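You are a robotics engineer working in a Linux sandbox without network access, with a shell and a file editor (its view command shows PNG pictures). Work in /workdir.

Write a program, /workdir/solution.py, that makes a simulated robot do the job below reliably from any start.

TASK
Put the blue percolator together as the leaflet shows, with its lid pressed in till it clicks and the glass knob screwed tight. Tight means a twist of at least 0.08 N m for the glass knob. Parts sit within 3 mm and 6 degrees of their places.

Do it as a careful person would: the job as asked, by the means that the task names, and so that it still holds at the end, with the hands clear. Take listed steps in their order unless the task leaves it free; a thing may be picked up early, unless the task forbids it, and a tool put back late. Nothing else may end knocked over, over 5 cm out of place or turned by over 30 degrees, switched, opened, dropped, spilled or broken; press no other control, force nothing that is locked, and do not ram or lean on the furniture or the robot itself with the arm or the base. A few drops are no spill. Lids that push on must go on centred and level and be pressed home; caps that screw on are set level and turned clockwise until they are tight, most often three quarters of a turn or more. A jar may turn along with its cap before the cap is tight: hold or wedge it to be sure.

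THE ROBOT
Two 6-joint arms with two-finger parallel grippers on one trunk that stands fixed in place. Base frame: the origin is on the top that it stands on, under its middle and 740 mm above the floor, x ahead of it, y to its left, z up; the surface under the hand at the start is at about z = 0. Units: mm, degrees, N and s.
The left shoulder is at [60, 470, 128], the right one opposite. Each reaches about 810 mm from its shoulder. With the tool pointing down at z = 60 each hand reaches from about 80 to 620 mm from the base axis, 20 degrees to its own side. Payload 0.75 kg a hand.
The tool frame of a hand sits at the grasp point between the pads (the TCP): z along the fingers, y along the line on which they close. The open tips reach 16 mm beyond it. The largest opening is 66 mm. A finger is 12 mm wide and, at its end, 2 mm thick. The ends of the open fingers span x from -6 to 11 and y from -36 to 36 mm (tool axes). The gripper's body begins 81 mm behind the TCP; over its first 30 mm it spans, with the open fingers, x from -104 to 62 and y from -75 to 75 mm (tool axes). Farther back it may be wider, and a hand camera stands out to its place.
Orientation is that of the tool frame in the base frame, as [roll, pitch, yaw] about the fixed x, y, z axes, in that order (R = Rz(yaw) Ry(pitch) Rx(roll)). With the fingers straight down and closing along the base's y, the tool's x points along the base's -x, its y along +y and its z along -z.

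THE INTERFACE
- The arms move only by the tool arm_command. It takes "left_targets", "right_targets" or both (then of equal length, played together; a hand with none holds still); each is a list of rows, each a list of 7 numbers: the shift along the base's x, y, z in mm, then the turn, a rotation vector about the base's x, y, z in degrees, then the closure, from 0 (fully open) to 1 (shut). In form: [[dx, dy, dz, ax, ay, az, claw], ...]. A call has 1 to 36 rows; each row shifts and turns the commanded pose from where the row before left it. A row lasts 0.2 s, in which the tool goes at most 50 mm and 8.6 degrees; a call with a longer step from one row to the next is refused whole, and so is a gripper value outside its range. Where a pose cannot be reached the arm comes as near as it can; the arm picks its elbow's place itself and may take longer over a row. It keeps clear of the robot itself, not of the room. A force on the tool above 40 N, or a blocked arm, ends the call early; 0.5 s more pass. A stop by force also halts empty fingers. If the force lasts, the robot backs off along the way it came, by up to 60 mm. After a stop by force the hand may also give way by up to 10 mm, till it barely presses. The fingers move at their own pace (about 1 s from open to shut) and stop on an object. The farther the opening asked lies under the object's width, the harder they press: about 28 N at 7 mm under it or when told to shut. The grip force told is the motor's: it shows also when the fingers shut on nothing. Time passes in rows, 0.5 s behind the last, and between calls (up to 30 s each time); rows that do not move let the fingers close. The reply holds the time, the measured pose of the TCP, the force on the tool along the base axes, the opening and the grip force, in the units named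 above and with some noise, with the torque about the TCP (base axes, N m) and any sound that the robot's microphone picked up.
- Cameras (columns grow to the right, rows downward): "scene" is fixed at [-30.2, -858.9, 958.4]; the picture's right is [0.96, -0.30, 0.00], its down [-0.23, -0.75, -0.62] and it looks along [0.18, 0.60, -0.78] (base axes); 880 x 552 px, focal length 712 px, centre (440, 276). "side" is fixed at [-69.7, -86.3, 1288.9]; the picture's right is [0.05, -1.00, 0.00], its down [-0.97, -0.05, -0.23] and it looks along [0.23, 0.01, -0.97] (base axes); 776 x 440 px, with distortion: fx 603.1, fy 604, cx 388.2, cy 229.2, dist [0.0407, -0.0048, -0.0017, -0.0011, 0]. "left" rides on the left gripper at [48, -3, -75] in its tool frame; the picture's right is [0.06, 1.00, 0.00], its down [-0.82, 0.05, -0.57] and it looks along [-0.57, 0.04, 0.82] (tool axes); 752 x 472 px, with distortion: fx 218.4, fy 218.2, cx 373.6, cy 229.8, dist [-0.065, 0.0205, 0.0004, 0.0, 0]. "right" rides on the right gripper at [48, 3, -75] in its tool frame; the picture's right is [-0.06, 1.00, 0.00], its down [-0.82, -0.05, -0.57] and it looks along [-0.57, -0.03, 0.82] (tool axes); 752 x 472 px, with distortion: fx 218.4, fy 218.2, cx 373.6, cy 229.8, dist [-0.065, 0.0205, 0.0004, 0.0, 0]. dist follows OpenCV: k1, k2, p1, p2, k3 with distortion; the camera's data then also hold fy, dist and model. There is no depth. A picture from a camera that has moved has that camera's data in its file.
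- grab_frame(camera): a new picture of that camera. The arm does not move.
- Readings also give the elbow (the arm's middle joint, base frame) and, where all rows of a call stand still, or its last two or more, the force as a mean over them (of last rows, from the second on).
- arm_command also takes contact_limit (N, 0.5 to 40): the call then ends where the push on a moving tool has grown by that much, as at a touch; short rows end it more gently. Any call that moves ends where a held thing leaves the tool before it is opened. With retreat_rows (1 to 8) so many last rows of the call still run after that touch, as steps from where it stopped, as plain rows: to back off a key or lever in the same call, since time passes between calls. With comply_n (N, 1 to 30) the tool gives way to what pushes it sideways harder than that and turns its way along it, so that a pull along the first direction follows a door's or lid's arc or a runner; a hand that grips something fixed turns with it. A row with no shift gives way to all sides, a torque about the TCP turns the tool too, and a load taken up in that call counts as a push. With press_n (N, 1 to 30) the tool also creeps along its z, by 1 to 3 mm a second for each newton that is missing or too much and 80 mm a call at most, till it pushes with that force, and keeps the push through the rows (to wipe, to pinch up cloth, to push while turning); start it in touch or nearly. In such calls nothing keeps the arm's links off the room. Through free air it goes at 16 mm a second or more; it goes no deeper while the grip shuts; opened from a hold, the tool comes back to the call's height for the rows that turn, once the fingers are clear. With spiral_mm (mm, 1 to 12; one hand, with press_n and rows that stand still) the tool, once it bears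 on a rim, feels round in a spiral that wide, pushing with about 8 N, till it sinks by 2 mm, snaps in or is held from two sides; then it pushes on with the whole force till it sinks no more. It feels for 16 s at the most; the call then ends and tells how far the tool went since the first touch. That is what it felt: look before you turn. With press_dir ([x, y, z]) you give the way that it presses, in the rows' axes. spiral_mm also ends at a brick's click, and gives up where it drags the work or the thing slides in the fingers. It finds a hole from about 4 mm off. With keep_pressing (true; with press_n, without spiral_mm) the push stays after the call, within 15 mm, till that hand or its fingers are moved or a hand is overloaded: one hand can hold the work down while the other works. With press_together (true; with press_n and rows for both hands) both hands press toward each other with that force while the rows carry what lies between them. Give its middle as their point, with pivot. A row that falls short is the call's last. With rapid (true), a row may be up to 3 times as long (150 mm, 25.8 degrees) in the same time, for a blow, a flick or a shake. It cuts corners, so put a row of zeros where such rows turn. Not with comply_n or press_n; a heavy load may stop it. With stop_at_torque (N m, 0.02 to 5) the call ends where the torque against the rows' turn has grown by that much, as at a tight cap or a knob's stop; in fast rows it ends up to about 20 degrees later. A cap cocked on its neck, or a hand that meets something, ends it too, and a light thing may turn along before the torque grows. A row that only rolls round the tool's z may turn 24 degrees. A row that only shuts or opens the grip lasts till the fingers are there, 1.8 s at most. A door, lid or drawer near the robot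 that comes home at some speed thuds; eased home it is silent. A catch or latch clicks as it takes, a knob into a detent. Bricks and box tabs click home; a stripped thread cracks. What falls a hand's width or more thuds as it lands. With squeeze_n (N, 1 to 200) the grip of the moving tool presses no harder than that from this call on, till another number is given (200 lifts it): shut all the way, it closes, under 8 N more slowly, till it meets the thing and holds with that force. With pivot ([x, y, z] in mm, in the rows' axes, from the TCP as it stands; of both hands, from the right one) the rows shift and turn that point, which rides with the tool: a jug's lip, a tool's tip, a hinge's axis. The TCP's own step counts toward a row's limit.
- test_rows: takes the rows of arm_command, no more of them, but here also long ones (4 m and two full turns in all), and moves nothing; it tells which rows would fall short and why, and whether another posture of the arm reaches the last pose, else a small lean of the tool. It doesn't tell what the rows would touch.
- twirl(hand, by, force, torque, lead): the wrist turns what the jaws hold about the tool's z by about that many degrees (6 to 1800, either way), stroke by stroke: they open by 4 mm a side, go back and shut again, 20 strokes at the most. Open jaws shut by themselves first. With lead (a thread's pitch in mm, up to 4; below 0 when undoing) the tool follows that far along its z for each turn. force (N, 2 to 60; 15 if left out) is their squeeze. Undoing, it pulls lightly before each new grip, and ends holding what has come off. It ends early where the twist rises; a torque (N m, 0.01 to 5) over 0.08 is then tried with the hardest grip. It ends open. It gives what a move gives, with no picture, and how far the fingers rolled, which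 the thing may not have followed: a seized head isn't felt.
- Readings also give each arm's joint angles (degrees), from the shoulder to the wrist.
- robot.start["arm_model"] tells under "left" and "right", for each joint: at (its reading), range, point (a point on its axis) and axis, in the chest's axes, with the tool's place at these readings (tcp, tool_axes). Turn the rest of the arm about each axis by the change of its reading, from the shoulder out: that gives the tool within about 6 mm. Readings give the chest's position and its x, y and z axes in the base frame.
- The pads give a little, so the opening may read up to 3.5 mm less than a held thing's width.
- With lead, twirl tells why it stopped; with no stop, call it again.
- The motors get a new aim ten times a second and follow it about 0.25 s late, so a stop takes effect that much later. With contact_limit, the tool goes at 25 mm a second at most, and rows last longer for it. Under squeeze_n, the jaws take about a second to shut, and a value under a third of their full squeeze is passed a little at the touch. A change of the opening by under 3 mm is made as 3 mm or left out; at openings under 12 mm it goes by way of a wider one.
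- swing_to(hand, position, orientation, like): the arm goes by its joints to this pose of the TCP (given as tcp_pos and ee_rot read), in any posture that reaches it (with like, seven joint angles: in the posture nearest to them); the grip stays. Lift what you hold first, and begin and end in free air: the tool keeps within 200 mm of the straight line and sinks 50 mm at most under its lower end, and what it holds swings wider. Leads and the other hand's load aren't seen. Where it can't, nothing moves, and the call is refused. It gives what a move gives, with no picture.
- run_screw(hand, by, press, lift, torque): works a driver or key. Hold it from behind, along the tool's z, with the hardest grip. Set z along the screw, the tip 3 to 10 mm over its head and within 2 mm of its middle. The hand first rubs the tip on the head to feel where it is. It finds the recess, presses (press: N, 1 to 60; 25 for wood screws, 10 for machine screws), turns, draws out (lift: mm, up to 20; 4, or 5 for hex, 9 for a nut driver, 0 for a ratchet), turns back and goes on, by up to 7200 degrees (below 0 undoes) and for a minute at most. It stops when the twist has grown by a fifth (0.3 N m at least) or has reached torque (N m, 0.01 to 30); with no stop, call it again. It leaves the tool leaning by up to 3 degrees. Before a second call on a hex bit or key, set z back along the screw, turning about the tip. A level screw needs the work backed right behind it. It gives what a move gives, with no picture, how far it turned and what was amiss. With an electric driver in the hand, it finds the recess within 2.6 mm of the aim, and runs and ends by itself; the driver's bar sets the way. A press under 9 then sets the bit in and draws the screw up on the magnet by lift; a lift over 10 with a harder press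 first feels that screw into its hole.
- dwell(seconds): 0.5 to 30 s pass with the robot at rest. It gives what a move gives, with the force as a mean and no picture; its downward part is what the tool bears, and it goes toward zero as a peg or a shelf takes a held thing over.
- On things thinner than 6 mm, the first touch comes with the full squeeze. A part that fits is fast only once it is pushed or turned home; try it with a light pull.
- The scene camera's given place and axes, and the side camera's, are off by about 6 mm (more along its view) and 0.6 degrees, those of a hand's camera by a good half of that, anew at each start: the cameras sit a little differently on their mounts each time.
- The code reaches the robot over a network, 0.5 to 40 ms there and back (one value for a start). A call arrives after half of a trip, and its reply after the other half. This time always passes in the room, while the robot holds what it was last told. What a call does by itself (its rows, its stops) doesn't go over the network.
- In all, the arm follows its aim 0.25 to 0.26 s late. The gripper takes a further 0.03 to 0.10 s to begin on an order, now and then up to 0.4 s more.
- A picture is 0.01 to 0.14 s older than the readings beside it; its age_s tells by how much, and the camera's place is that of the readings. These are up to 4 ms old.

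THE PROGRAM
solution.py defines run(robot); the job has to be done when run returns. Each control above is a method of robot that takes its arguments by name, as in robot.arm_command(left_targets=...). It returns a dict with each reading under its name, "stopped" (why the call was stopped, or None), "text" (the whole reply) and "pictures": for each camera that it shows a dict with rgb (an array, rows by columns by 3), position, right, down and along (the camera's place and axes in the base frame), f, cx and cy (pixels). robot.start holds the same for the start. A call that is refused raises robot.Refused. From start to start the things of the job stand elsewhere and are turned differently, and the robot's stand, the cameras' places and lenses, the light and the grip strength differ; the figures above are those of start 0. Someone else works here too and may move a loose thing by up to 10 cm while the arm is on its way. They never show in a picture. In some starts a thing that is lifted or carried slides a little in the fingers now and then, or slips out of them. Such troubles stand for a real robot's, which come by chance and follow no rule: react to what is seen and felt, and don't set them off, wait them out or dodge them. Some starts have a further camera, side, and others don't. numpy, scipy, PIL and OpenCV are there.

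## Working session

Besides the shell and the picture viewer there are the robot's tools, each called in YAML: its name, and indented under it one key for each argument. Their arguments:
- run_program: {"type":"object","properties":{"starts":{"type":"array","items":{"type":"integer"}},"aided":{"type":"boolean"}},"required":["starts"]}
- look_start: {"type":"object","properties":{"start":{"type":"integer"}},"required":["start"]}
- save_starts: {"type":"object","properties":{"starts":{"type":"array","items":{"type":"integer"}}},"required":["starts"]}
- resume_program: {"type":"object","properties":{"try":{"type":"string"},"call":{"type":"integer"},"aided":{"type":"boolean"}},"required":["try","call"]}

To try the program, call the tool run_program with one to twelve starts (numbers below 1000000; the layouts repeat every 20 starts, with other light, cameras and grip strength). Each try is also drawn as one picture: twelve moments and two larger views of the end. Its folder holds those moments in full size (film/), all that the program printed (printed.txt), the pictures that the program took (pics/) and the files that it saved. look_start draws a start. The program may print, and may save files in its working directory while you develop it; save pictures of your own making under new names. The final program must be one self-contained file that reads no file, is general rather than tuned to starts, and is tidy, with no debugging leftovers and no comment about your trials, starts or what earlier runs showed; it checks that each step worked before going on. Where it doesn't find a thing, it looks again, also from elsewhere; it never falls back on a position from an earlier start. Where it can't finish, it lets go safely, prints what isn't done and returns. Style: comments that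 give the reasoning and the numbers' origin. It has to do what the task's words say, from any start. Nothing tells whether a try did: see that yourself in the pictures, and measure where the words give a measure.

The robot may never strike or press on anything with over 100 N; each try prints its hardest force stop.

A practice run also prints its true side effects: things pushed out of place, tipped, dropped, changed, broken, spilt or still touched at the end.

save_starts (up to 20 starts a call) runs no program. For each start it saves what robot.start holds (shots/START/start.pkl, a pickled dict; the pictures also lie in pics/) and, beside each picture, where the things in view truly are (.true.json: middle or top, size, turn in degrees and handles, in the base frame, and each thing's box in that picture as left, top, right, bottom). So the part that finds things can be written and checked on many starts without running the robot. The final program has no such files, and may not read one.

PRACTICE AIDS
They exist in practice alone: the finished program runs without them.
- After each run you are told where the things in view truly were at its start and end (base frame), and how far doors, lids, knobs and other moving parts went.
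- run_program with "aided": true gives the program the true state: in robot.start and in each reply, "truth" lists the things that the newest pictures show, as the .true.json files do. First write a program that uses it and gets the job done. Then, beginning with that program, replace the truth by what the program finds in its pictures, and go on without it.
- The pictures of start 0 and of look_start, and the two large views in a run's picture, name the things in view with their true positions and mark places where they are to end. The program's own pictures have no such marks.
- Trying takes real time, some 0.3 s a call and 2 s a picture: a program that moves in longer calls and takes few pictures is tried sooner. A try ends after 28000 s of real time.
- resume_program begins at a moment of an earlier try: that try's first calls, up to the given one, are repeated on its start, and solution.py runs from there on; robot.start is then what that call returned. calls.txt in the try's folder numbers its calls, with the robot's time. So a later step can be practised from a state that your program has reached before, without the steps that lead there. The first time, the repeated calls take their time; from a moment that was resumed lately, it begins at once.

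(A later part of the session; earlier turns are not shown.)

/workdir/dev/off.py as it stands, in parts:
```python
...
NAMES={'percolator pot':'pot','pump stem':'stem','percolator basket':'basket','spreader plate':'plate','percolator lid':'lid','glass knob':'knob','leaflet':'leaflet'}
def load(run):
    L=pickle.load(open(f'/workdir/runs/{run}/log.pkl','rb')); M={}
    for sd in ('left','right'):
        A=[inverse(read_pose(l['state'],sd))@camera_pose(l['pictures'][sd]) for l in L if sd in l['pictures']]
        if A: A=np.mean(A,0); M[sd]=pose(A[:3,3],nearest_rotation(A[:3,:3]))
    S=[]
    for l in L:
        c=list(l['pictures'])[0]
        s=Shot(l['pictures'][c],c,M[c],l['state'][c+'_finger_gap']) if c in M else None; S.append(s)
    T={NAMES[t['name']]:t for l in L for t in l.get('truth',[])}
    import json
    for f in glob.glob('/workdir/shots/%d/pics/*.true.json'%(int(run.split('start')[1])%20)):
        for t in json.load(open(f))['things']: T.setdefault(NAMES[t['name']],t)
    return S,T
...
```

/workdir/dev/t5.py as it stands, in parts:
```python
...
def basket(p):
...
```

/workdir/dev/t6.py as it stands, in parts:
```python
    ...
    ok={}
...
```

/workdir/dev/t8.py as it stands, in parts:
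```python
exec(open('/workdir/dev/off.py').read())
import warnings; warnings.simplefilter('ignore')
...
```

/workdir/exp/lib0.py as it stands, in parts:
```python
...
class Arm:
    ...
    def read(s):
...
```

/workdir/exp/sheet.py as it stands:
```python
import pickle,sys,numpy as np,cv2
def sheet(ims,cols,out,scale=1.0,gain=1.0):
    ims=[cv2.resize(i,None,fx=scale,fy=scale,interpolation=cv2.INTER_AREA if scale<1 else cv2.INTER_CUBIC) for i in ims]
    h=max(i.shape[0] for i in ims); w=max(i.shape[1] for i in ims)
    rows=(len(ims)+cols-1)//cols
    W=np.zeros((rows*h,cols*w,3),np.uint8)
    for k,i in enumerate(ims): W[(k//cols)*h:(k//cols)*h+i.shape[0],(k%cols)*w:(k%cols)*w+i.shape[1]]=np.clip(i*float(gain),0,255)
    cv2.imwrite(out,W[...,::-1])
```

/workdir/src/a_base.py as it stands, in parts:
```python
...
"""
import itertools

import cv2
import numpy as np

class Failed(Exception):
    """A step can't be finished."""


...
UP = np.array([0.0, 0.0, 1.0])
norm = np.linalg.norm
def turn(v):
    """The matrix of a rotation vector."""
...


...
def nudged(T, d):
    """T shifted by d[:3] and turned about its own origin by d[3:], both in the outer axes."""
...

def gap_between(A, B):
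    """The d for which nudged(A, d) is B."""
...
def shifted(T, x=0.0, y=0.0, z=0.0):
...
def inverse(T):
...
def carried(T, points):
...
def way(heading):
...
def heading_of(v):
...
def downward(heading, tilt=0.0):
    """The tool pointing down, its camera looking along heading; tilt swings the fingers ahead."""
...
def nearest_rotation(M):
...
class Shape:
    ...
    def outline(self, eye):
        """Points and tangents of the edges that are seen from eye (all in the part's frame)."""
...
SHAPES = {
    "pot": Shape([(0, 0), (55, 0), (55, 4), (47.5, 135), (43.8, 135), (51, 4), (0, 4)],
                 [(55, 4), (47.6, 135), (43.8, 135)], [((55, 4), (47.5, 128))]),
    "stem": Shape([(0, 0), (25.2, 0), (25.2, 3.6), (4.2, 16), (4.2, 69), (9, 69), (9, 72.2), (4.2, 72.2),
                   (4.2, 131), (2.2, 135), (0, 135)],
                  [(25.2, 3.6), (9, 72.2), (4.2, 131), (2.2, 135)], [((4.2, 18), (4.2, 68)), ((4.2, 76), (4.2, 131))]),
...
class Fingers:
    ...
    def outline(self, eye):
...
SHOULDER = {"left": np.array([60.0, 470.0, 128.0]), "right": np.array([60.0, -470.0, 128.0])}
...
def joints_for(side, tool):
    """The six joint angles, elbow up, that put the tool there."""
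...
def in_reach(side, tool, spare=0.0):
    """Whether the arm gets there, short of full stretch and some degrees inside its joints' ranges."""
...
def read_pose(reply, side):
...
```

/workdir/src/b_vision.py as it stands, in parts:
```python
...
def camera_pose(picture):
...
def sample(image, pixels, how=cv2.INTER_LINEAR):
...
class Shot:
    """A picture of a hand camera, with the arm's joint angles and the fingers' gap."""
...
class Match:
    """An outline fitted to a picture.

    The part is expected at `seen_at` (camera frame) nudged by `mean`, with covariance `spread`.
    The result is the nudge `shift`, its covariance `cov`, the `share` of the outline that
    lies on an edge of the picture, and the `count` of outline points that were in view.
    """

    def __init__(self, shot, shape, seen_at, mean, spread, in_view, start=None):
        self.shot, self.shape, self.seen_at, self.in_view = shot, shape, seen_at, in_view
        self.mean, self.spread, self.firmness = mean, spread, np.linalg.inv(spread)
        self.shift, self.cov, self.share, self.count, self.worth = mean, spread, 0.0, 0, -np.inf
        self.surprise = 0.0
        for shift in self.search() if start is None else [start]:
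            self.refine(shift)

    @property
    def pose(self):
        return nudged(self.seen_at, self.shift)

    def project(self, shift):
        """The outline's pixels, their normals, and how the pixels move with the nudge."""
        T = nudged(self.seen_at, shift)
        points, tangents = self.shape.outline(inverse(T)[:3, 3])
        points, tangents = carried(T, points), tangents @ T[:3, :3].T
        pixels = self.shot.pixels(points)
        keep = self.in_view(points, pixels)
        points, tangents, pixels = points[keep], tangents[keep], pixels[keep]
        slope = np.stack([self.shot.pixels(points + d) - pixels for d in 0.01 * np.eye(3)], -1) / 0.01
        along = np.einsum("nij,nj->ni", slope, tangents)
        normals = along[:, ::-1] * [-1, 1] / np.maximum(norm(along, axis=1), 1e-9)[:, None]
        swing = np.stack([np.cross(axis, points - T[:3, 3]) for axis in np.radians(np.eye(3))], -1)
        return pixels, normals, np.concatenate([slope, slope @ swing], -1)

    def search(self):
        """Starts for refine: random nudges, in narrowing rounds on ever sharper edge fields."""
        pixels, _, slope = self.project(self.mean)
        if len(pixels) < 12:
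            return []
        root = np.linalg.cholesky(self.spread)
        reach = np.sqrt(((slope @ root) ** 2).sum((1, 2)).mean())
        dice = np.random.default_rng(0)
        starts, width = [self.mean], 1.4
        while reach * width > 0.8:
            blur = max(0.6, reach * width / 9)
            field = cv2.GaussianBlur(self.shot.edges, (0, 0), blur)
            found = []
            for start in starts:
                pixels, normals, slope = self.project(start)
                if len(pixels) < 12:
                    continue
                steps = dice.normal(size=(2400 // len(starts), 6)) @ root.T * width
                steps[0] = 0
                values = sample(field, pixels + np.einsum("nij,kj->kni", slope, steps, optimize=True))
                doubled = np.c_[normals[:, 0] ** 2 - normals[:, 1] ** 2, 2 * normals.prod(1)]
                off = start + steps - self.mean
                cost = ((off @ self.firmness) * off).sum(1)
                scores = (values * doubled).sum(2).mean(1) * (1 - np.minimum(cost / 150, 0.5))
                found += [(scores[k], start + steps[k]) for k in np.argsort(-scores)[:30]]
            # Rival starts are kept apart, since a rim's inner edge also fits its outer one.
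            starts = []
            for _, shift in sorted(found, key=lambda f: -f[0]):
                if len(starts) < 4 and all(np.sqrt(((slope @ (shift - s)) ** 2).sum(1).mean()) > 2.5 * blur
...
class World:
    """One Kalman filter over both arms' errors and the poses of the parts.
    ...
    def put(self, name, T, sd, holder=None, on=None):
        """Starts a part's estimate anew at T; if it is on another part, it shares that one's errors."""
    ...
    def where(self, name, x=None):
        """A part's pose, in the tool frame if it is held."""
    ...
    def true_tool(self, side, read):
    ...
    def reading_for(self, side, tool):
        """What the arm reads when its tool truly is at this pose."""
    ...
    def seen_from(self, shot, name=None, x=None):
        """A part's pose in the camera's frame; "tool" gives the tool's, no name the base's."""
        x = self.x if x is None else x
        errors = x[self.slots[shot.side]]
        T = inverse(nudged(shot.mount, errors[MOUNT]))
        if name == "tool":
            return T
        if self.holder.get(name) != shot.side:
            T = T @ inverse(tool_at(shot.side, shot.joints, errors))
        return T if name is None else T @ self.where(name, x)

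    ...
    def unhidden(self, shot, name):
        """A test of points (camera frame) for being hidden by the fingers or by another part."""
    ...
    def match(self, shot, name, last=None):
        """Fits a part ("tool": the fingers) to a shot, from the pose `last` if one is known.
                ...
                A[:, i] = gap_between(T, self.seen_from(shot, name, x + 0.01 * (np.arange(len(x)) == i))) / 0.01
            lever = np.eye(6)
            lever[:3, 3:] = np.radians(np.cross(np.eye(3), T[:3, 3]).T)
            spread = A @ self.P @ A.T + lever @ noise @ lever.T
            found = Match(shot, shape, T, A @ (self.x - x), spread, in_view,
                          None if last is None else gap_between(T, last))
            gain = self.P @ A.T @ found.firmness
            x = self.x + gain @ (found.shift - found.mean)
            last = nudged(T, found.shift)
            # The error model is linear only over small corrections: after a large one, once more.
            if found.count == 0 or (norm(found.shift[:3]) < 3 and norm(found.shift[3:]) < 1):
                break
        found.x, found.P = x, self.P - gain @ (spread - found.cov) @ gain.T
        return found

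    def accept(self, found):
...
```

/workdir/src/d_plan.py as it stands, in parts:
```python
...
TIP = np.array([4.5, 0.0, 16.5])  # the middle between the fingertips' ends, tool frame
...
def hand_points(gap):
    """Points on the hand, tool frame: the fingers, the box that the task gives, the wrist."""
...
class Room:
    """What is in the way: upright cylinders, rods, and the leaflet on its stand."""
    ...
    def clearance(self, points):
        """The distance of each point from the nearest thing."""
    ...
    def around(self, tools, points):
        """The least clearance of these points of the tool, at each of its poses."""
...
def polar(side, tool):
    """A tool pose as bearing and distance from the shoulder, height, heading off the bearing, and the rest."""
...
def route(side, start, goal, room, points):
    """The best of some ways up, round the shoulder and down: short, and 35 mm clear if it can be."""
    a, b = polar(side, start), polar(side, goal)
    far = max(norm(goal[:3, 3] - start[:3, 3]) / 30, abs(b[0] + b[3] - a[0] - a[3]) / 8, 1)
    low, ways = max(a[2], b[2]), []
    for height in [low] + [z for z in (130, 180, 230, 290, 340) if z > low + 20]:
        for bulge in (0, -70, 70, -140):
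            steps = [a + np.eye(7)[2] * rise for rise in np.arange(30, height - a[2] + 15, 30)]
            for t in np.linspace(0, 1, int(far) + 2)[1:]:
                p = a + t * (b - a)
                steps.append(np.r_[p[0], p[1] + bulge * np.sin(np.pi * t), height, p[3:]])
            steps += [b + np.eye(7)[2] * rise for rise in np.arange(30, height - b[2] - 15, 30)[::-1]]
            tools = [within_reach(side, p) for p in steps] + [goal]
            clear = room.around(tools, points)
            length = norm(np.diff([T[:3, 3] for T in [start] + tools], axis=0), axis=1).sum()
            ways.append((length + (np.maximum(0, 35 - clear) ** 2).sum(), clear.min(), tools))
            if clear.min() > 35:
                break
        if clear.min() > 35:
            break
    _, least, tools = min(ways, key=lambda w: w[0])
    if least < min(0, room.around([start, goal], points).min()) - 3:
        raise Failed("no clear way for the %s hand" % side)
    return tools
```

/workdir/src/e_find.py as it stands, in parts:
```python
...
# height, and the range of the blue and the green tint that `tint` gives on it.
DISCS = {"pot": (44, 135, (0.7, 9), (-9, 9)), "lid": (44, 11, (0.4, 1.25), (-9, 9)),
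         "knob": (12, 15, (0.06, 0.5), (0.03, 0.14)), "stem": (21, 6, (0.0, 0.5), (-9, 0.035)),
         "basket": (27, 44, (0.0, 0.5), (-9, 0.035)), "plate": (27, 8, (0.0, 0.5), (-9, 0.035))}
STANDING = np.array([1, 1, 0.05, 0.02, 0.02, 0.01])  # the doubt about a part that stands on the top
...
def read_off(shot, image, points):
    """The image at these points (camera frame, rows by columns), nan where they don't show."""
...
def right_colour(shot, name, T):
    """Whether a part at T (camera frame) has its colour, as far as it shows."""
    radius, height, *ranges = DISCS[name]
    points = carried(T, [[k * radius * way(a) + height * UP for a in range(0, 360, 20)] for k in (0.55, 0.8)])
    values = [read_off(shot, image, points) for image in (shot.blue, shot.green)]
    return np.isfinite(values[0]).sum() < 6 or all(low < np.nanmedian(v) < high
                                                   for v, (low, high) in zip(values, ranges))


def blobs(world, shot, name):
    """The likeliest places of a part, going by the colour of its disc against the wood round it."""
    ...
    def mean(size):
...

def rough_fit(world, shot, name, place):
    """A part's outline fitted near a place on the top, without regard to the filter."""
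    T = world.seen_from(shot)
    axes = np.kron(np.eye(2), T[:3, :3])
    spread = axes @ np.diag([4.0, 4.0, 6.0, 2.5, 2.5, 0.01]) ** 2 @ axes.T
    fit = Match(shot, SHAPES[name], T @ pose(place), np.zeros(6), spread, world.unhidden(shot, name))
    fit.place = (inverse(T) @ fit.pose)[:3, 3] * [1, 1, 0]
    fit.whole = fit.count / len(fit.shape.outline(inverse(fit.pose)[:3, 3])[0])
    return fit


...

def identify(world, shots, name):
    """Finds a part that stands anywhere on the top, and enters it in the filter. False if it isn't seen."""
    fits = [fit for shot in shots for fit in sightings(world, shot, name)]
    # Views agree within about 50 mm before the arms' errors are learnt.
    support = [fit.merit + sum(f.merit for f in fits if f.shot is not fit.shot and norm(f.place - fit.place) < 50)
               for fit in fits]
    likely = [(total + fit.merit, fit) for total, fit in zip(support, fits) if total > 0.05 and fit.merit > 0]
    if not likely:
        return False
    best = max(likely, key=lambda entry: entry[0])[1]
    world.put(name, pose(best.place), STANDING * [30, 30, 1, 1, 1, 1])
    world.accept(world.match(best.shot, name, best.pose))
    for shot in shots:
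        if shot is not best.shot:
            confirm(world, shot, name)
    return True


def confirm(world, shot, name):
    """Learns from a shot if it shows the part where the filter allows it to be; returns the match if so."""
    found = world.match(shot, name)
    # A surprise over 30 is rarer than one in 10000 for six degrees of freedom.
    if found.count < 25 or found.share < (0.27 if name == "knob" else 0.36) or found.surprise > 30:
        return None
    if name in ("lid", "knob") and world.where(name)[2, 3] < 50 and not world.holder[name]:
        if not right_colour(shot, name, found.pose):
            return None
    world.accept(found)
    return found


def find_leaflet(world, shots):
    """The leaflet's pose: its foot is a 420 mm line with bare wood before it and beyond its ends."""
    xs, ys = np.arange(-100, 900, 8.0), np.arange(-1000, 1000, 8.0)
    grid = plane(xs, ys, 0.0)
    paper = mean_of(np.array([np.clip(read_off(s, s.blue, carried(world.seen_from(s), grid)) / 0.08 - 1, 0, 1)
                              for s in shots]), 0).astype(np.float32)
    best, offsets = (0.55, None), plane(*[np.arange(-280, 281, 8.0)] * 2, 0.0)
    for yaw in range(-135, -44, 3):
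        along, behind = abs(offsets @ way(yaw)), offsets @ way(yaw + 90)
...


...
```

View /workdir/tmp/a.png

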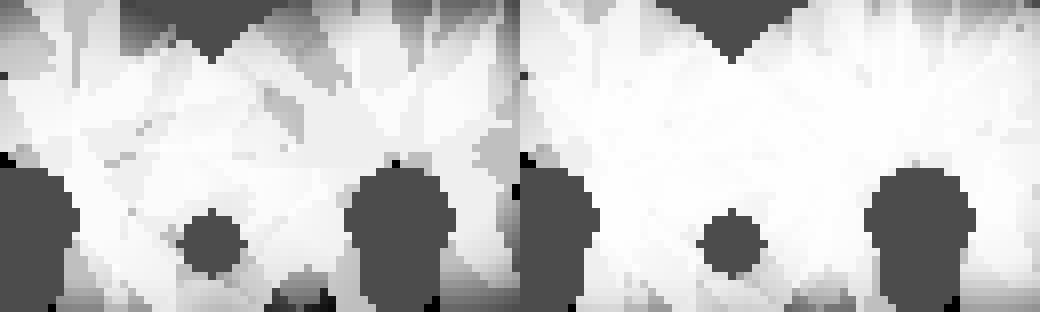

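```bash
cd /workdir && python3 - <<'E'
import pickle
s=pickle.load(open('shots/0/start.pkl','rb'))
for sd in ('left','right'):
    m=s['arm_model'][sd]; print(sd,[(j['range']) for j in (m['joints'] if 'joints' in m else m)])
print([k for k in s])
E
python3 - <<'E'
s=open('/workdir/src/b_vision.py').read()
s=s.replace('''        self.surprise = 0.0
''','''        self.surprise, self.reach = 0.0, 0.0
''')
s=s.replace('''    def project(self, shift):''','''    @property
    def whole(self):
        """How much of the outline was in view."""
        return self.count / max(len(self.shape.outline(inverse(self.pose)[:3, 3])[0]), 1)

    def project(self, shift):''')
s=s.replace('''        reach = np.sqrt(((slope @ root) ** 2).sum((1, 2)).mean())
''','''        reach = self.reach = np.sqrt(((slope @ root) ** 2).sum((1, 2)).mean())
''')
s=s.replace('''                pixels, normals, slope = self.project(start)
                if len(pixels) < 12:
                    continue
                steps = dice.normal(size=(2400 // len(starts), 6)) @ root.T * width
                steps[0] = 0
                values = sample(field, pixels + np.einsum("nij,kj->kni", slope, steps, optimize=True))
''','''                pixels, normals, moves = self.project(start)
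                if len(pixels) < 12:
                    continue
                steps = dice.normal(size=(2400 // len(starts), 6)) @ root.T * width
                steps[0] = 0
                values = sample(field, pixels + np.einsum("nij,kj->kni", moves, steps, optimize=True))
''')
s=s.replace('''    The result is the nudge `shift`, its covariance `cov`, the `share` of the outline that
    lies on an edge of the picture, and the `count` of outline points that were in view.
''','''    The result is the nudge `shift`, its covariance `cov`, the `share` of the outline that
    lies on an edge of the picture, the `count` of outline points that were in view, and
    the `reach` in pixels over which it had to be sought.
''')
s=s.replace('''        x = self.x
        for _ in range(3):
''','''        x, reach = self.x, 0.0
        for _ in range(3):
''')
s=s.replace('''            last = nudged(T, found.shift)
''','''            last, reach = found.pose, max(reach, found.reach)
''')
s=s.replace("        found.x, found.P = x, self.P - gain @ (spread - found.cov) @ gain.T\n","        found.x, found.P, found.reach = x, self.P - gain @ (spread - found.cov) @ gain.T, reach\n")
open('/workdir/src/b_vision.py','w').write(s)

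s=open('/workdir/src/e_find.py').read()
s=s.replace('''    fit.whole = fit.count / len(fit.shape.outline(inverse(fit.pose)[:3, 3])[0])
''','')
a=s.index('def rough_fit'); b=s.index('def identify')
s=s[:a]+'''def hollowness(shot, name, T):
    """From -1 to 1: the plate's flat top is lit evenly all round, the basket's inside is not."""
    points = carried(T, [[r * way(a) + DISCS[name][1] * UP for a in range(0, 360, 15)] for r in range(15, 24, 2)])
    light = np.median(2 * np.log(read_off(shot, shot.image[..., 0].copy(), points)), axis=0)
    # The spread is about 0.08 on the plate and 0.29 in the basket.
    return np.clip((np.nanstd(light) - 0.15) / 0.06, -1, 1) if np.isfinite(light).sum() > 8 else 0.0


def sightings(world, shot, name):
    """Fits of a part standing on the top, each with its `place` and a `merit` that is above 0 if it is likely."""
    T, found = world.seen_from(shot), []
    axes = np.kron(np.eye(2), T[:3, :3])
    spread = axes @ np.diag([4.0, 4.0, 6.0, 2.5, 2.5, 0.01]) ** 2 @ axes.T
    for place in blobs(world, shot, name):
        fit = Match(shot, SHAPES[name], T @ pose(place), np.zeros(6), spread, world.unhidden(shot, name))
        fit.place = (inverse(T) @ fit.pose)[:3, 3] * [1, 1, 0]
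        # Clutter reaches a share of about 0.35, more for the knob's short outline.
        fit.merit = (fit.share - {"basket": 0.3, "knob": 0.4}.get(name, 0.36)) * fit.whole
        taken = any(norm(world.where(n)[:2, 3] - fit.place[:2]) < SHAPES[n].radius + 10
                    for n in world.anchor if n != name and not world.holder[n])
        if fit.merit > 0 and fit.whole > 0.55 and not taken and right_colour(shot, name, fit.pose):
            if name in ("basket", "plate"):  # from above, their outlines are nearly alike
                fit.merit *= hollowness(shot, name, fit.pose) * (1 if name == "basket" else -1)
            found.append(fit)
    return found


'''+s[b:]
a=s.index('def confirm'); b=s.index('def find_leaflet')
s=s[:a]+'''def confirm(world, shot, name):
    """Learns from a shot if it shows the part where the filter allows it to be; returns the match if so."""
    found = world.match(shot, name)
    # A short piece of outline fits somewhere in any wide search, so it counts in a narrow one only.
    enough = found.whole > 0.6 or found.count > 22 + 14 * np.log2(max(found.reach, 1))
    # A surprise over 30 is rarer than one in 10000 for six degrees of freedom.
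    if not enough or found.share < (0.27 if name == "knob" else 0.34) or found.surprise > 30:
        return None
    if name in ("lid", "knob") and not world.holder[name] and world.where(name)[2, 3] < 50:
        if not right_colour(shot, name, found.pose):
            return None
    world.accept(found)
    return found


'''+s[b:]
s=s.replace('''"basket": (27, 44, (0.0, 0.5), (-9, 0.035)), "plate": (27, 8, (0.0, 0.5), (-9, 0.035))}''','''"plate": (27, 8, (0.0, 0.5), (-9, 0.035)), "basket": (27, 44, (0.0, 0.5), (-9, 0.035))}''')
open('/workdir/src/e_find.py','w').write(s)
E
python3 dev/t6.py 0 1 2 3 4 & python3 dev/t6.py 5 6 7 8 9; wait
```

```text
0 12.8s pot 2 lid 2 knob 1 stem 1 plate 1 basket 1 handle -2.0 leaf (array([  2.3 , -11.33]), -1)
1 12.3s pot 9 lid 9 knob 8 stem 6 plate 6 basket NONE handle 1.0 leaf (array([-10., -17.]), 1)
2 11.3s pot 2 lid 8 knob 9 stem 1 plate 2 basket 1 handle -2.0 leaf (array([ -6.53, -37.03]), -3)
3 11.0s pot 1 lid 7 knob 10 stem 6 plate 5 basket 4 handle -1.0 leaf (array([-2.18, -4.98]), -1)
4 11.1s pot 2 lid 4 knob 6 stem 4 plate 5 basket 4 handle -1.0 leaf (array([  5.9 , -17.96]), -1)
5 11.7s pot 2 lid 3 knob 3 stem 4 plate 7 basket 3 handle 2.0 leaf (array([ 3.9 , -5.96]), -1)
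6 12.2s pot 3 lid 2 knob 2 stem 2 plate 2 basket 2 handle -1.0 leaf (array([ -0.27, -11.85]), 0)
7 12.2s pot 5 lid 3 knob 2 stem 4 plate 5 basket 5 handle 0.0 leaf (array([  6.82, -12.98]), 0)
8 11.7s pot 2 lid 2 knob 3 stem 1 plate 2 basket 2 handle 3.0 leaf (array([ 11.47, -20.97]), 2)
9 11.5s pot 2 lid 1 knob 2 stem 3 plate 3 basket 1 handle 3.0 leaf (array([ 1.87, -7.98]), -1)Traceback (most recent call last):
  File "<stdin>", line 4, in <module>
TypeError: string indices must be integers, not 'str'
```

```bash
cd /workdir && python3 - <<'E'
import pickle
s=pickle.load(open('shots/0/start.pkl','rb'))
print(str(s['arm_model'])[:1500])
E
grep -n "stop" runs/01[1-4]*/printed.txt | cut -c1-400 | head
```

```text
{'left': {'at': [0.15, -2.38, 0.0, 79.74, -0.15, 103.49, -0.22], 'range': [[-175.0, 175.0], [-104.0, 70.0], [0.0, 0.0], [2.0, 178.0], [-175.0, 175.0], [-105.0, 126.0], [-175.0, 175.0]], 'point': [[60.0, 470.0, -48.0], [60.0, 470.0, 0.0], [60.0, 470.0, 0.0], [107.0, 469.9, 302.2], [302.2, 469.4, 346.0], [399.8, 469.1, 367.9], [398.2, 469.4, 263.1]], 'axis': [[0.0, 0.0, -1.0], [0.0026, 1.0, 0.0], [0.0, 0.0, 0.0], [0.0026, 1.0, 0.0], [-0.9758, 0.0025, -0.2188], [0.002, 1.0, 0.0025], [0.0148, -0.0026, 0.9999]], 'slides': [False, False, False, False, False, False, False], 'tcp': [396.9, 469.6, 168.2], 'tool_axes': [[-0.9999, 0.0051, 0.014], [0.0051, 1.0, 0.0025], [-0.014, 0.0026, -0.9999]]}, 'right': {'at': [13.89, -8.61, 0.0, 85.75, -0.09, 103.67, 13.77], 'range': [[-175.0, 175.0], [-104.0, 70.0], [0.0, 0.0], [2.0, 178.0], [-175.0, 175.0], [-105.0, 126.0], [-175.0, 175.0]], 'point': [[60.0, -470.0, -48.0], [60.0, -470.0, 0.0], [60.0, -470.0, 0.0], [73.5, -466.6, 305.6], [262.8, -419.8, 350.1], [357.5, -396.4, 372.4], [356.1, -396.9, 267.6]], 'axis': [[0.0, 0.0, 1.0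], [-0.2401, 0.9707, 0.0], [0.0, 0.0, 0.0], [-0.2401, 0.9707, 0.0], [0.9464, 0.2341, 0.2226], [-0.2398, 0.9708, -0.0016], [-0.0133, -0.0049, -0.9999]], 'slides': [False, False, False, False, False, False, False], 'tcp': [354.9, -397.4, 172.6], 'tool_axes': [[-0.9999, -0.0009, 0.0125], [-0.001, 1.0, -0.0049], [-0.0125, -0.0049, -0.9999]]}}
runs/012_start13/printed.txt:110:   [275 twirl] the jaws are shut, and hold nothing fingers rolled: 0.0 | strokes: 0 | stopped: the jaws are shut, and hold nothing
runs/012_start13/printed.txt:114:   [278 twirl] the jaws are shut, and hold nothing fingers rolled: 0.0 | strokes: 0 | stopped: the jaws are shut, and hold nothing
runs/012_start13/printed.txt:118:   [281 twirl] the jaws are shut, and hold nothing fingers rolled: 0.0 | strokes: 0 | stopped: the jaws are shut, and hold nothing
runs/012_start13/printed.txt:122:   [284 twirl] the jaws are shut, and hold nothing fingers rolled: 0.0 | strokes: 0 | stopped: the jaws are shut, and hold nothing
runs/012_start13/printed.txt:126:   [287 twirl] the jaws are shut, and hold nothing fingers rolled: 0.0 | strokes: 0 | stopped: the jaws are shut, and hold nothing
runs/012_start13/printed.txt:130:   [290 twirl] the jaws are shut, and hold nothing fingers rolled: 0.0 | strokes: 0 | stopped: the jaws are shut, and hold nothing
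runs/012_start13/printed.txt:134:   [293 twirl] the jaws are shut, and hold nothing fingers rolled: 0.0 | strokes: 0 | stopped: the jaws are shut, and hold nothing
runs/012_start13/printed.txt:138:   [296 twirl] the jaws are shut, and hold nothing fingers rolled: 0.0 | strokes: 0 | stopped: the jaws are shut, and hold nothing
runs/012_start13/printed.txt:142:   [299 twirl] the jaws are shut, and hold nothing fingers rolled: 0.0 | strokes: 0 | stopped: the jaws are shut, and hold nothing
runs/012_start13/printed.txt:146:   [302 twirl] the jaws are shut, and hold nothing fingers rolled: 0.0 | strokes: 0 | stopped: the jaws are shut, and hold nothing
```

```bash
cd /workdir && python3 - <<'E'
s=open('src/a_base.py').read()
s=s.replace('''class Failed(Exception):
    """A step can't be finished."""
''','''class Setback(Exception):
    """A step went wrong in a way that may be put right."""


class Failed(Exception):
    """The job can't be finished."""
''')
s=s.replace("import itertools\n","import itertools\nfrom collections import namedtuple\n")
open('src/a_base.py','w').write(s)
s=open('src/e_find.py').read()
s=s.replace('''for k in (0.55, 0.8)])''','''for k in (0.7, 0.88)])''')
s=s.replace('''"pot": (44, 135, (0.7, 9), (-9, 9))''','''"pot": (44, 135, (0.45, 9), (-9, 9))''')
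s=s.replace('''            if name in ("basket", "plate"):  # from above, their outlines are nearly alike
''','''            if {"basket": "plate", "plate": "basket"}.get(name) in set(SHAPES) - set(world.anchor):
                # From above, the outlines of these two are nearly alike.
''')
open('src/e_find.py','w').write(s)
E
cat > src/c_arm.py <<'E'
# ---------------------------------------------------------------- moving an arm

OPEN = 66.0
STIFFNESS = 1.7  # N for each millimetre that the aim lies below what the tool bears on


class Arm:
    """Moves one tool to true poses, making up for the arm's errors and for its joints' friction.

    The rows move the `aim`; when the tool comes from above, it trails the aim by `lead`.
    `drag` is the upward force that friction alone shows while the tool sinks.
    """

    def __init__(self, robot, side, world):
        self.robot, self.side, self.world = robot, side, world
        self.mounts = [inverse(read_pose(robot.start, side)) @ camera_pose(robot.start["pictures"][side])]
        self.sounds = []
        self.take(robot.start)
        self.aim, self.lead, self.drag, self.claw = self.read, np.zeros(6), 0.0, 1 - self.gap / OPEN

    def take(self, reply):
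        self.read, self.gap = read_pose(reply, self.side), reply[self.side + "_finger_gap"]
        self.force, self.torque = reply[self.side + "_ft_force"][2], reply[self.side + "_wrist_torque"][2]
        self.sounds.append(str(reply.get("heard", "")))

    @property
    def tool(self):
        """The tool's true pose, as far as it is known."""
        return self.world.true_tool(self.side, self.read)

    def send(self, aims, **options):
        """Takes the aim through these poses, in rows just inside their limits."""
        rows = []
        for last, this in zip([self.aim] + aims, aims):
            step = gap_between(last, this)
            count = int(max(norm(step[:3]) / 45, norm(step[3:]) / 8.4)) + 1
            rows += [[*map(float, step / count), float(self.claw)]] * count
        for first in range(0, len(rows), 36):
            reply = self.robot.arm_command(**{self.side + "_targets": rows[first:first + 36]}, **options)
            self.take(reply)
            if reply["stopped"]:
                self.aim = nudged(self.read, self.lead)
                raise Setback("the %s arm stopped: %s" % (self.side, reply["stopped"]))
        self.aim = aims[-1]

    def grip(self, gap):
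        """Sets the fingers; 0 shuts them on a part with the full squeeze."""
        self.claw = 1 - min(gap, OPEN) / OPEN
        self.send([self.aim] * 3)

    def follow(self, tools):
        """A long move through these true poses, the last of which lies below the one before."""
        self.send([nudged(self.world.reading_for(self.side, T), self.lead) for T in tools])
        self.lead += 0.5 * (gap_between(self.read, self.aim) - self.lead)

    def move(self, tools):
        """A short move, counted from where the aim is: friction may leave it short, but never too long."""
        self.send([nudged(self.aim, gap_between(self.read, self.world.reading_for(self.side, T))) for T in tools])

    def rise(self, height):
        """Straight up; a second push makes up for what turning the friction round took."""
        goal = shifted(self.tool, z=height)
        for _ in range(3):
            left = goal[2, 3] - self.tool[2, 3]
            if left > 4:
                self.move([shifted(goal, z=-z) for z in np.linspace(left, 0, int(left / 15) + 2)[1:]])

    def miss(self, goal, point):
        """From where this point of the tool is to where it should be."""
        return carried(goal, point) - carried(self.tool, point)

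    def push_aim(self, shift, twist, point):
        """Shifts the aim, and turns it about this point of the tool."""
        lever = self.aim[:3, :3] @ point
        self.send([nudged(self.aim, np.r_[shift + lever - turn(twist) @ lever, twist])])

    def sideways(self, miss, within):
        """The correction of a level miss. Outward and across, different joints stick, so each is
        left alone once it is near enough, and else gets at least 0.5 mm, to get through the backlash."""
        out = way(joints_for(self.side, self.read)[0])
        parts = [(axis, miss @ axis) for axis in (out, np.cross(UP, out))]
        return sum((axis * np.sign(m) * np.clip(0.8 * abs(m), 0.5, 6) for axis, m in parts if abs(m) > within),
                   np.zeros(3))

    def approach(self, goal, point, within):
        """Sinks through free air to the goal, which shows the drag, and there corrects until this
        point of the tool is near its place and the tool's lean is right."""
        self.drag = 3.0
        for _ in range(40):
            miss, twist = self.miss(goal, point), gap_between(self.tool, goal)[3:]
            shift = self.sideways(miss, within) + UP * max(0.8 * miss[2], -4) * (not -1.2 < miss[2] < 2.5)
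            twist *= 0.8 * (abs(twist) > [0.7, 0.7, 3])
            if not shift.any() and not twist.any():
                return
            self.push_aim(shift, twist, point)
            self.drag = max(self.drag, self.force)
        if norm(self.miss(goal, point)[:2]) > within + 1 or abs(self.miss(goal, point)[2]) > 4:
            raise Setback("the %s hand doesn't get to its place" % self.side)

    def lower(self, goal, point, step, within, force=4.5, until=lambda: False):
        """Sinks toward the goal in steps, staying over it. False if something bore this force first."""
        waited, travel = 0, 40 - self.miss(goal, point)[2]
        while (left := -self.miss(goal, point)[2]) > 0.7 and not until():
            miss = self.miss(goal, point)
            waited = waited + 1 if norm(miss[:2]) > 2 * within + 0.2 and waited < 4 else 0
            sink = 0.0 if waited else min(step, max(0.8 * left, 1.0))
            self.push_aim(self.sideways(miss, within) - UP * sink, np.zeros(3), point)
            travel -= sink
            # Readings over 40 N would stop the arm.
            if self.force > min(self.drag + force, 36) or travel < 0:
                return False
            if left + self.miss(goal, point)[2] > 0.8 * step:  # it sank freely: the drag follows the posture
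                self.drag += np.clip(self.force - self.drag, -0.2, 0.5)
        return True

    def ease(self):
        """Takes back the push, so that the hand doesn't drop when the fingers open."""
        self.send([shifted(self.aim, z=max(0.0, self.force - self.drag) / STIFFNESS)])

    def shoot(self):
        """A picture of the hand's camera, taken at rest."""
        self.send([self.aim])
        picture = self.robot.grab_frame(camera=self.side)["pictures"][self.side]
        # Where the readings put the camera on the tool is noisy by 0.1 mm; the mean is not.
        self.mounts.append(inverse(self.read) @ camera_pose(picture))
        mean = np.mean(self.mounts, axis=0)
        return Shot(picture, self.side, pose(mean[:3, 3], nearest_rotation(mean[:3, :3])), self.gap)


E
python3 - <<'E'
s=open('/workdir/src/d_plan.py').read()
s=s.replace('''    a, b = polar(side, start), polar(side, goal)
''','''    a, b = polar(side, start), polar(side, shifted(goal, z=15))
''')
s=s.replace('''    """The best of some ways up, round the shoulder and down: short, and 35 mm clear if it can be."""''','''    """The best of some ways up, round the shoulder and down: short, and 40 mm clear if it can be."""''')
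s=s.replace("np.maximum(0, 35 - clear)","np.maximum(0, 40 - clear)").replace("clear.min() > 35","clear.min() > 40")
s=s.replace('''        raise Failed("no clear way for the %s hand" % side)''','''        raise Setback("no clear way for the %s hand" % side)''')
s+='''# How each part is taken: the fingertips' height on it, the gap that then reads, the opening (the
# basket is taken by its inner tube), the most that the tool may tilt before a finger fouls the
# part or the pot, how far aside it is held for a look past it, and its foot's height in the pot.
Grip = namedtuple("Grip", "tip width opening tilt aside seat")
GRIPS = {"stem": Grip(122, 7.6, 36, 24, 0, 4), "basket": Grip(29.5, 13.6, 25, 12, 42, 76),
         "plate": Grip(10.5, 19.0, 44, 18, 42, 116), "lid": Grip(22.5, 33.2, 58, 18, 45, 129),
         "knob": Grip(14, 31.8, 60, 18, 32, 155.5)}
MOUTH = {"stem": ("pot", 135), "basket": ("stem", 135), "plate": ("stem", 135), "lid": ("pot", 135),
         "knob": ("lid", 28)}  # the part that each goes into or over, and the height on it
HOVER, NEAR = 65, 15  # heights of the fingertips over a part's top, for the two looks before a grasp


def hold_for(name, tilt):
    """A part's pose in the tool frame once it is grasped; a tilt dips one corner of the fingertips."""
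    R = downward(0, tilt)
    return inverse(pose((GRIPS[name].tip + 5 * abs(np.sin(np.radians(tilt)))) * UP - R @ TIP, R))


def tool_for(hold, place, heading):
    """The tool's pose at which a part, held so, stands upright at this place."""
    R = downward(heading)
    axis = R @ hold[:3, 2]
    across = np.cross(axis, UP)
    R = turn(across / max(norm(across), 1e-9) * np.degrees(np.arctan2(norm(across), axis[2]))) @ R
    return pose(place - R @ hold[:3, 3], R)


def clearance_at(room, side, name, hold, place, heading, stops):
    """The hand's least clearance with the part at these (up, ahead) from the place; -1 out of reach."""
    tools = [tool_for(hold, place + up * UP + ahead * way(heading), heading) for up, ahead in stops]
    if not all(in_reach(side, T, spare=6) for T in tools):
        return -1.0
    return room.around(tools, hand_points(GRIPS[name].opening)).min()


def stance(room, side, name, hold, place, stops):
    """The cost and the heading of the best stance at a place: facing outward, and 25 mm clear."""
    best, out = (np.inf, None), place - SHOULDER[side]
    for off in sorted(range(-135, 136, 15), key=abs) if norm(out[:2]) < 660 else ():
        if abs(off) / 12 < best[0]:
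            clear = clearance_at(room, side, name, hold, place, heading_of(out) + off, stops)
            cost = abs(off) / 12 + max(0, 25 - clear) ** 2 / 12
            if clear > 3 and cost < best[0]:
                best = (cost, heading_of(out) + off)
    return best


def stance_on_top(room, side, name, hold, place):
    """The stance for taking a part from the top, or for putting it there."""
    over = SHAPES[name].height - GRIPS[name].tip
    return stance(room, side, name, hold, place, [(0, 0), (over + NEAR, 0), (over + HOVER, 0)])


def knob_stroke(room, side, hold, place):
    """The longest run of headings, clockwise, through which the hand can turn the knob at this place."""
    bearing, runs = heading_of(place - SHOULDER[side]), [[]]
    for off in range(150, -151, -10):
        if clearance_at(room, side, "knob", hold, place, bearing + off, [(-8, 0), (30, 0)]) > 12:
            runs[-1].append(bearing + off)
        else:
            runs.append([])
    return max(runs, key=len)


def stance_at_pot(world, side, name, hold):
    """The stance for putting a part in. The knob's is the start of a stroke, with the tool upright."""
    room = Room(world, but=["pot"] + [n for n in world.anchor if world.where(n)[2, 3] > 2])
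    base, height = MOUTH[name]
    mouth = carried(world.where(base), height * UP)
    if name == "knob":
        stroke = knob_stroke(room, side, hold, mouth)
        return (8 - len(stroke) / 4, stroke[0]) if len(stroke) > 7 and hold[2, 2] < -0.99 else (np.inf, None)
    return stance(room, side, name, hold, mouth, [(28, GRIPS[name].aside), (GRIPS[name].seat - mouth[2], 0)])


def free_spots(room, name):
    """Places well inside the top's edges where a part can stand with room round it."""
    spots = np.array([(x, y, 0.0) for x in range(-40, 461, 30) for y in range(-330, 331, 30)])
    return spots[room.clearance(spots + 3 * UP) > SHAPES[name].radius + 35]


def plan(world, name):
    """The arm and the tilt to take a part with, and where to put it down (None: in the pot).

    Often no arm reaches both the part and the pot; then it goes by way of the top between the arms.
    """
    room, most = Room(world, but=[name]), GRIPS[name].tilt
    means = list(itertools.product(SHOULDER, (0, most / 2, most, -most / 2, -most)))
    holds = [hold_for(name, tilt) for _, tilt in means]
    leg = np.array([25 + abs(tilt) for _, tilt in means])  # the cost of carrying the part once

    def costs(place):
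        return np.array([stance_on_top(room, side, name, hold, place)[0] for (side, _), hold in zip(means, holds)])
    first = costs(world.where(name)[:3, 3]) + leg
    last = np.array([stance_at_pot(world, side, name, hold)[0] for (side, _), hold in zip(means, holds)])
    best = (min(first + last), means[np.argmin(first + last)], None)
    if best[0] > 2 * min(leg):
        spots = free_spots(room, name)
        table = np.array([costs(spot) for spot in spots])
        onward = (table + leg + last).min(1)
        onward = np.minimum(onward, (table + leg + (table + onward[:, None]).min(0)).min(1))
        # Of equally good spots, the one with the most room.
        total = first + table + (onward + 100 / room.clearance(spots + 3 * UP))[:, None]
        spot, how = np.unravel_index(total.argmin(), total.shape)
        if total.min() < best[0]:
            best = (total.min(), means[how], spots[spot])
    if not np.isfinite(best[0]):
        raise Failed("no arm can bring the %s to the pot" % name)
    return *best[1], best[2]


'''
open('/workdir/src/d_plan.py','w').write(s)
E
cat > dev/t1.py <<'E'
exec(open('/workdir/dev/off.py').read())
def truth(k):
    T={}
    for f in glob.glob('/workdir/shots/%d/pics/*.true.json'%k):
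        for t in json.load(open(f))['things']: T.setdefault(NAMES[t['name']],t)
    return T
for k in map(int,sys.argv[1:]):
    T=truth(k); W=World(); t0=time.time()
    for n in SHAPES: W.put(n,pose([*T[n]['centre'][:2],0]),STANDING)
    W.leaflet=pose([*T['leaflet']['centre'][:2],0],turn([0,0,T['leaflet']['yaw']])); W.handles=[T['pot']['yaw'],T['pot']['yaw']+180]
    o=[]
    for n in GRIPS:
        t=n+':'
        for leg in range(4):
            try: side,tilt,spot=plan(W,n)
            except Failed: t+=' FAIL'; break
            h=hold_for(n,tilt); p=W.where(n)[:3,3]; c,hd=stance_on_top(Room(W,[n]),side,n,h,p)
            t+=' %s%+.0f h%.0f c%.0f'%(side[0],tilt,hd-heading_of(p-SHOULDER[side]),c)
            if spot is None: t+='>c%.0f'%stance_at_pot(W,side,n,h)[0]; break
            t+='>(%d,%d)'%tuple(spot[:2]); W.put(n,pose(spot),STANDING)
        W.put(n,shifted(W.where('pot'),z=GRIPS[n].seat),STANDING); o.append(t)
    print(k,'%.0fs'%(time.time()-t0),' | '.join(o))
E
python3 dev/t1.py 0 1 2 3 4 5 6 7 8 9 > tmp/o1 & python3 dev/t1.py 10 11 12 13 14 15 16 17 18 19 > tmp/o2; wait; cat tmp/o1 tmp/o2
```

```text
0 12s stem: r+0 h0 c0>c0 | basket: l+6 h0 c0>(170,60) r+0 h0 c0>c0 | plate: l+0 h0 c0>(140,60) r+0 h0 c0>c0 | lid: r+0 h0 c0>c0 | knob: r+0 h0 c0>c0
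1 0s stem: l+12 h0 c0>c0 | basket: l+6 h0 c0>c0 | plate: l+0 h0 c0>c0 | lid: r+0 h15 c3>c8 | knob: r+0 h0 c9>c5
2 13s stem: l+0 h0 c0>c0 | basket: l+0 h0 c0>c0 | plate: l+0 h0 c0>c0 | lid: r-18 h0 c0>c10 | knob: r+9 h0 c0>(50,120) l+0 h60 c6>c0
3 9s stem: l+0 h0 c0>c0 | basket: l+0 h0 c0>c0 | plate: l+0 h0 c0>c0 | lid: l+18 h0 c0>c0 | knob: r+0 h-30 c2>(170,-60) l+0 h0 c0>c0
4 12s stem: r+0 h0 c0>c0 | basket: l+0 h0 c0>(200,60) r+0 h0 c0>c0 | plate: l+0 h0 c0>(230,60) r+0 h0 c0>c0 | lid: r+0 h0 c0>c0 | knob: r+0 h0 c0>c0
5 11s stem: r+0 h0 c0>c0 | basket: l+0 h0 c0>(260,30) r+0 h0 c0>c0 | plate: l+0 h0 c0>(290,30) r+0 h0 c0>c0 | lid: r+0 h0 c0>c0 | knob: r+0 h0 c0>c0
6 20s stem: r+12 h0 c0>c0 | basket: l+0 h30 c2>(140,60) r+0 h0 c0>c0 | plate: l+0 h0 c0>(140,60) r+0 h0 c0>c0 | lid: r+0 h0 c0>c0 | knob: r+0 h-135 c41>c0
7 3s stem: l+0 h0 c0>(140,30) r+0 h0 c0>c0 | basket: l-12 h0 c0>c11 | plate: l-9 h0 c0>c11 | lid: r+0 h-30 c2>c0 | knob: r+0 h0 c0>c0
8 14s stem: l+0 h0 c0>(170,0) r+0 h0 c0>c0 | basket: l+0 h0 c0>(200,60) r+0 h0 c0>c0 | plate: l+0 h0 c0>(230,60) r+0 h0 c0>c0 | lid: r+0 h0 c0>c0 | knob: r+0 h0 c0>c0
9 7s stem: l+0 h0 c0>(170,30) r+0 h0 c0>c0 | basket: r+12 h45 c10>c0 | plate: l+0 h0 c0>(170,60) r+0 h0 c0>c0 | lid: r+0 h0 c0>c0 | knob: r+0 h0 c0>c0
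10 0s stem: r+0 h-15 c1>c5 | basket: l-6 h0 c0>c11 | plate: l-9 h0 c0>c10 | lid: r+0 h0 c0>c0 | knob: r+0 h0 c0>c0
11 9s stem: r+12 h0 c0>c0 | basket: l+0 h0 c0>(350,0) r+0 h0 c0>c0 | plate: l+0 h0 c0>(350,0) r+0 h0 c0>c0 | lid: r+0 h0 c0>c0 | knob: r+0 h0 c0>c0
12 10s stem: r+0 h-120 c10>c0 | basket: l+0 h0 c0>(350,0) r+0 h0 c0>c0 | plate: l+0 h0 c0>(350,0) r+0 h0 c0>c0 | lid: r+0 h-15 c2>c0 | knob: r+0 h60 c8>c0
13 0s stem: r+0 h0 c0>c0 | basket: r+0 h0 c0>c0 | plate: r+0 h0 c0>c0 | lid: r+0 h0 c0>c0 | knob: r+0 h15 c1>c0
14 6s stem: r+0 h-45 c4>c0 | basket: r+12 h0 c0>c0 | plate: l+0 h0 c0>(230,60) r+0 h0 c0>c0 | lid: r+0 h0 c0>c0 | knob: r+0 h0 c0>c0
15 5s stem: r+0 h0 c0>c0 | basket: l+0 h0 c0>(170,-30) r+0 h0 c0>c0 | plate: r+9 h0 c0>c0 | lid: r+0 h0 c0>c0 | knob: r+0 h-15 c16>c0
16 9s stem: l+0 h0 c0>(110,-30) r+0 h0 c0>c0 | basket: r+0 h0 c0>c0 | plate: l+0 h0 c0>(230,60) r+0 h0 c0>c0 | lid: r+0 h-15 c1>c0 | knob: r+0 h0 c0>c0
17 0s stem: l+24 h0 c0>c0 | basket: l+0 h0 c0>c9 | plate: l+0 h0 c0>c8 | lid: r+0 h-30 c3>c5 | knob: r+0 h0 c0>c0
18 5s stem: r+0 h15 c1>c0 | basket: l+0 h0 c0>(140,60) r+0 h0 c0>c0 | plate: r+0 h0 c0>c0 | lid: r+0 h0 c0>c0 | knob: r+0 h15 c1>c0
19 3s stem: l+0 h0 c0>(110,-30) r+0 h0 c0>c0 | basket: r+12 h15 c1>c0 | plate: l-9 h0 c0>c11 | lid: r+0 h0 c0>c0 | knob: r+0 h0 c6>c0
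```

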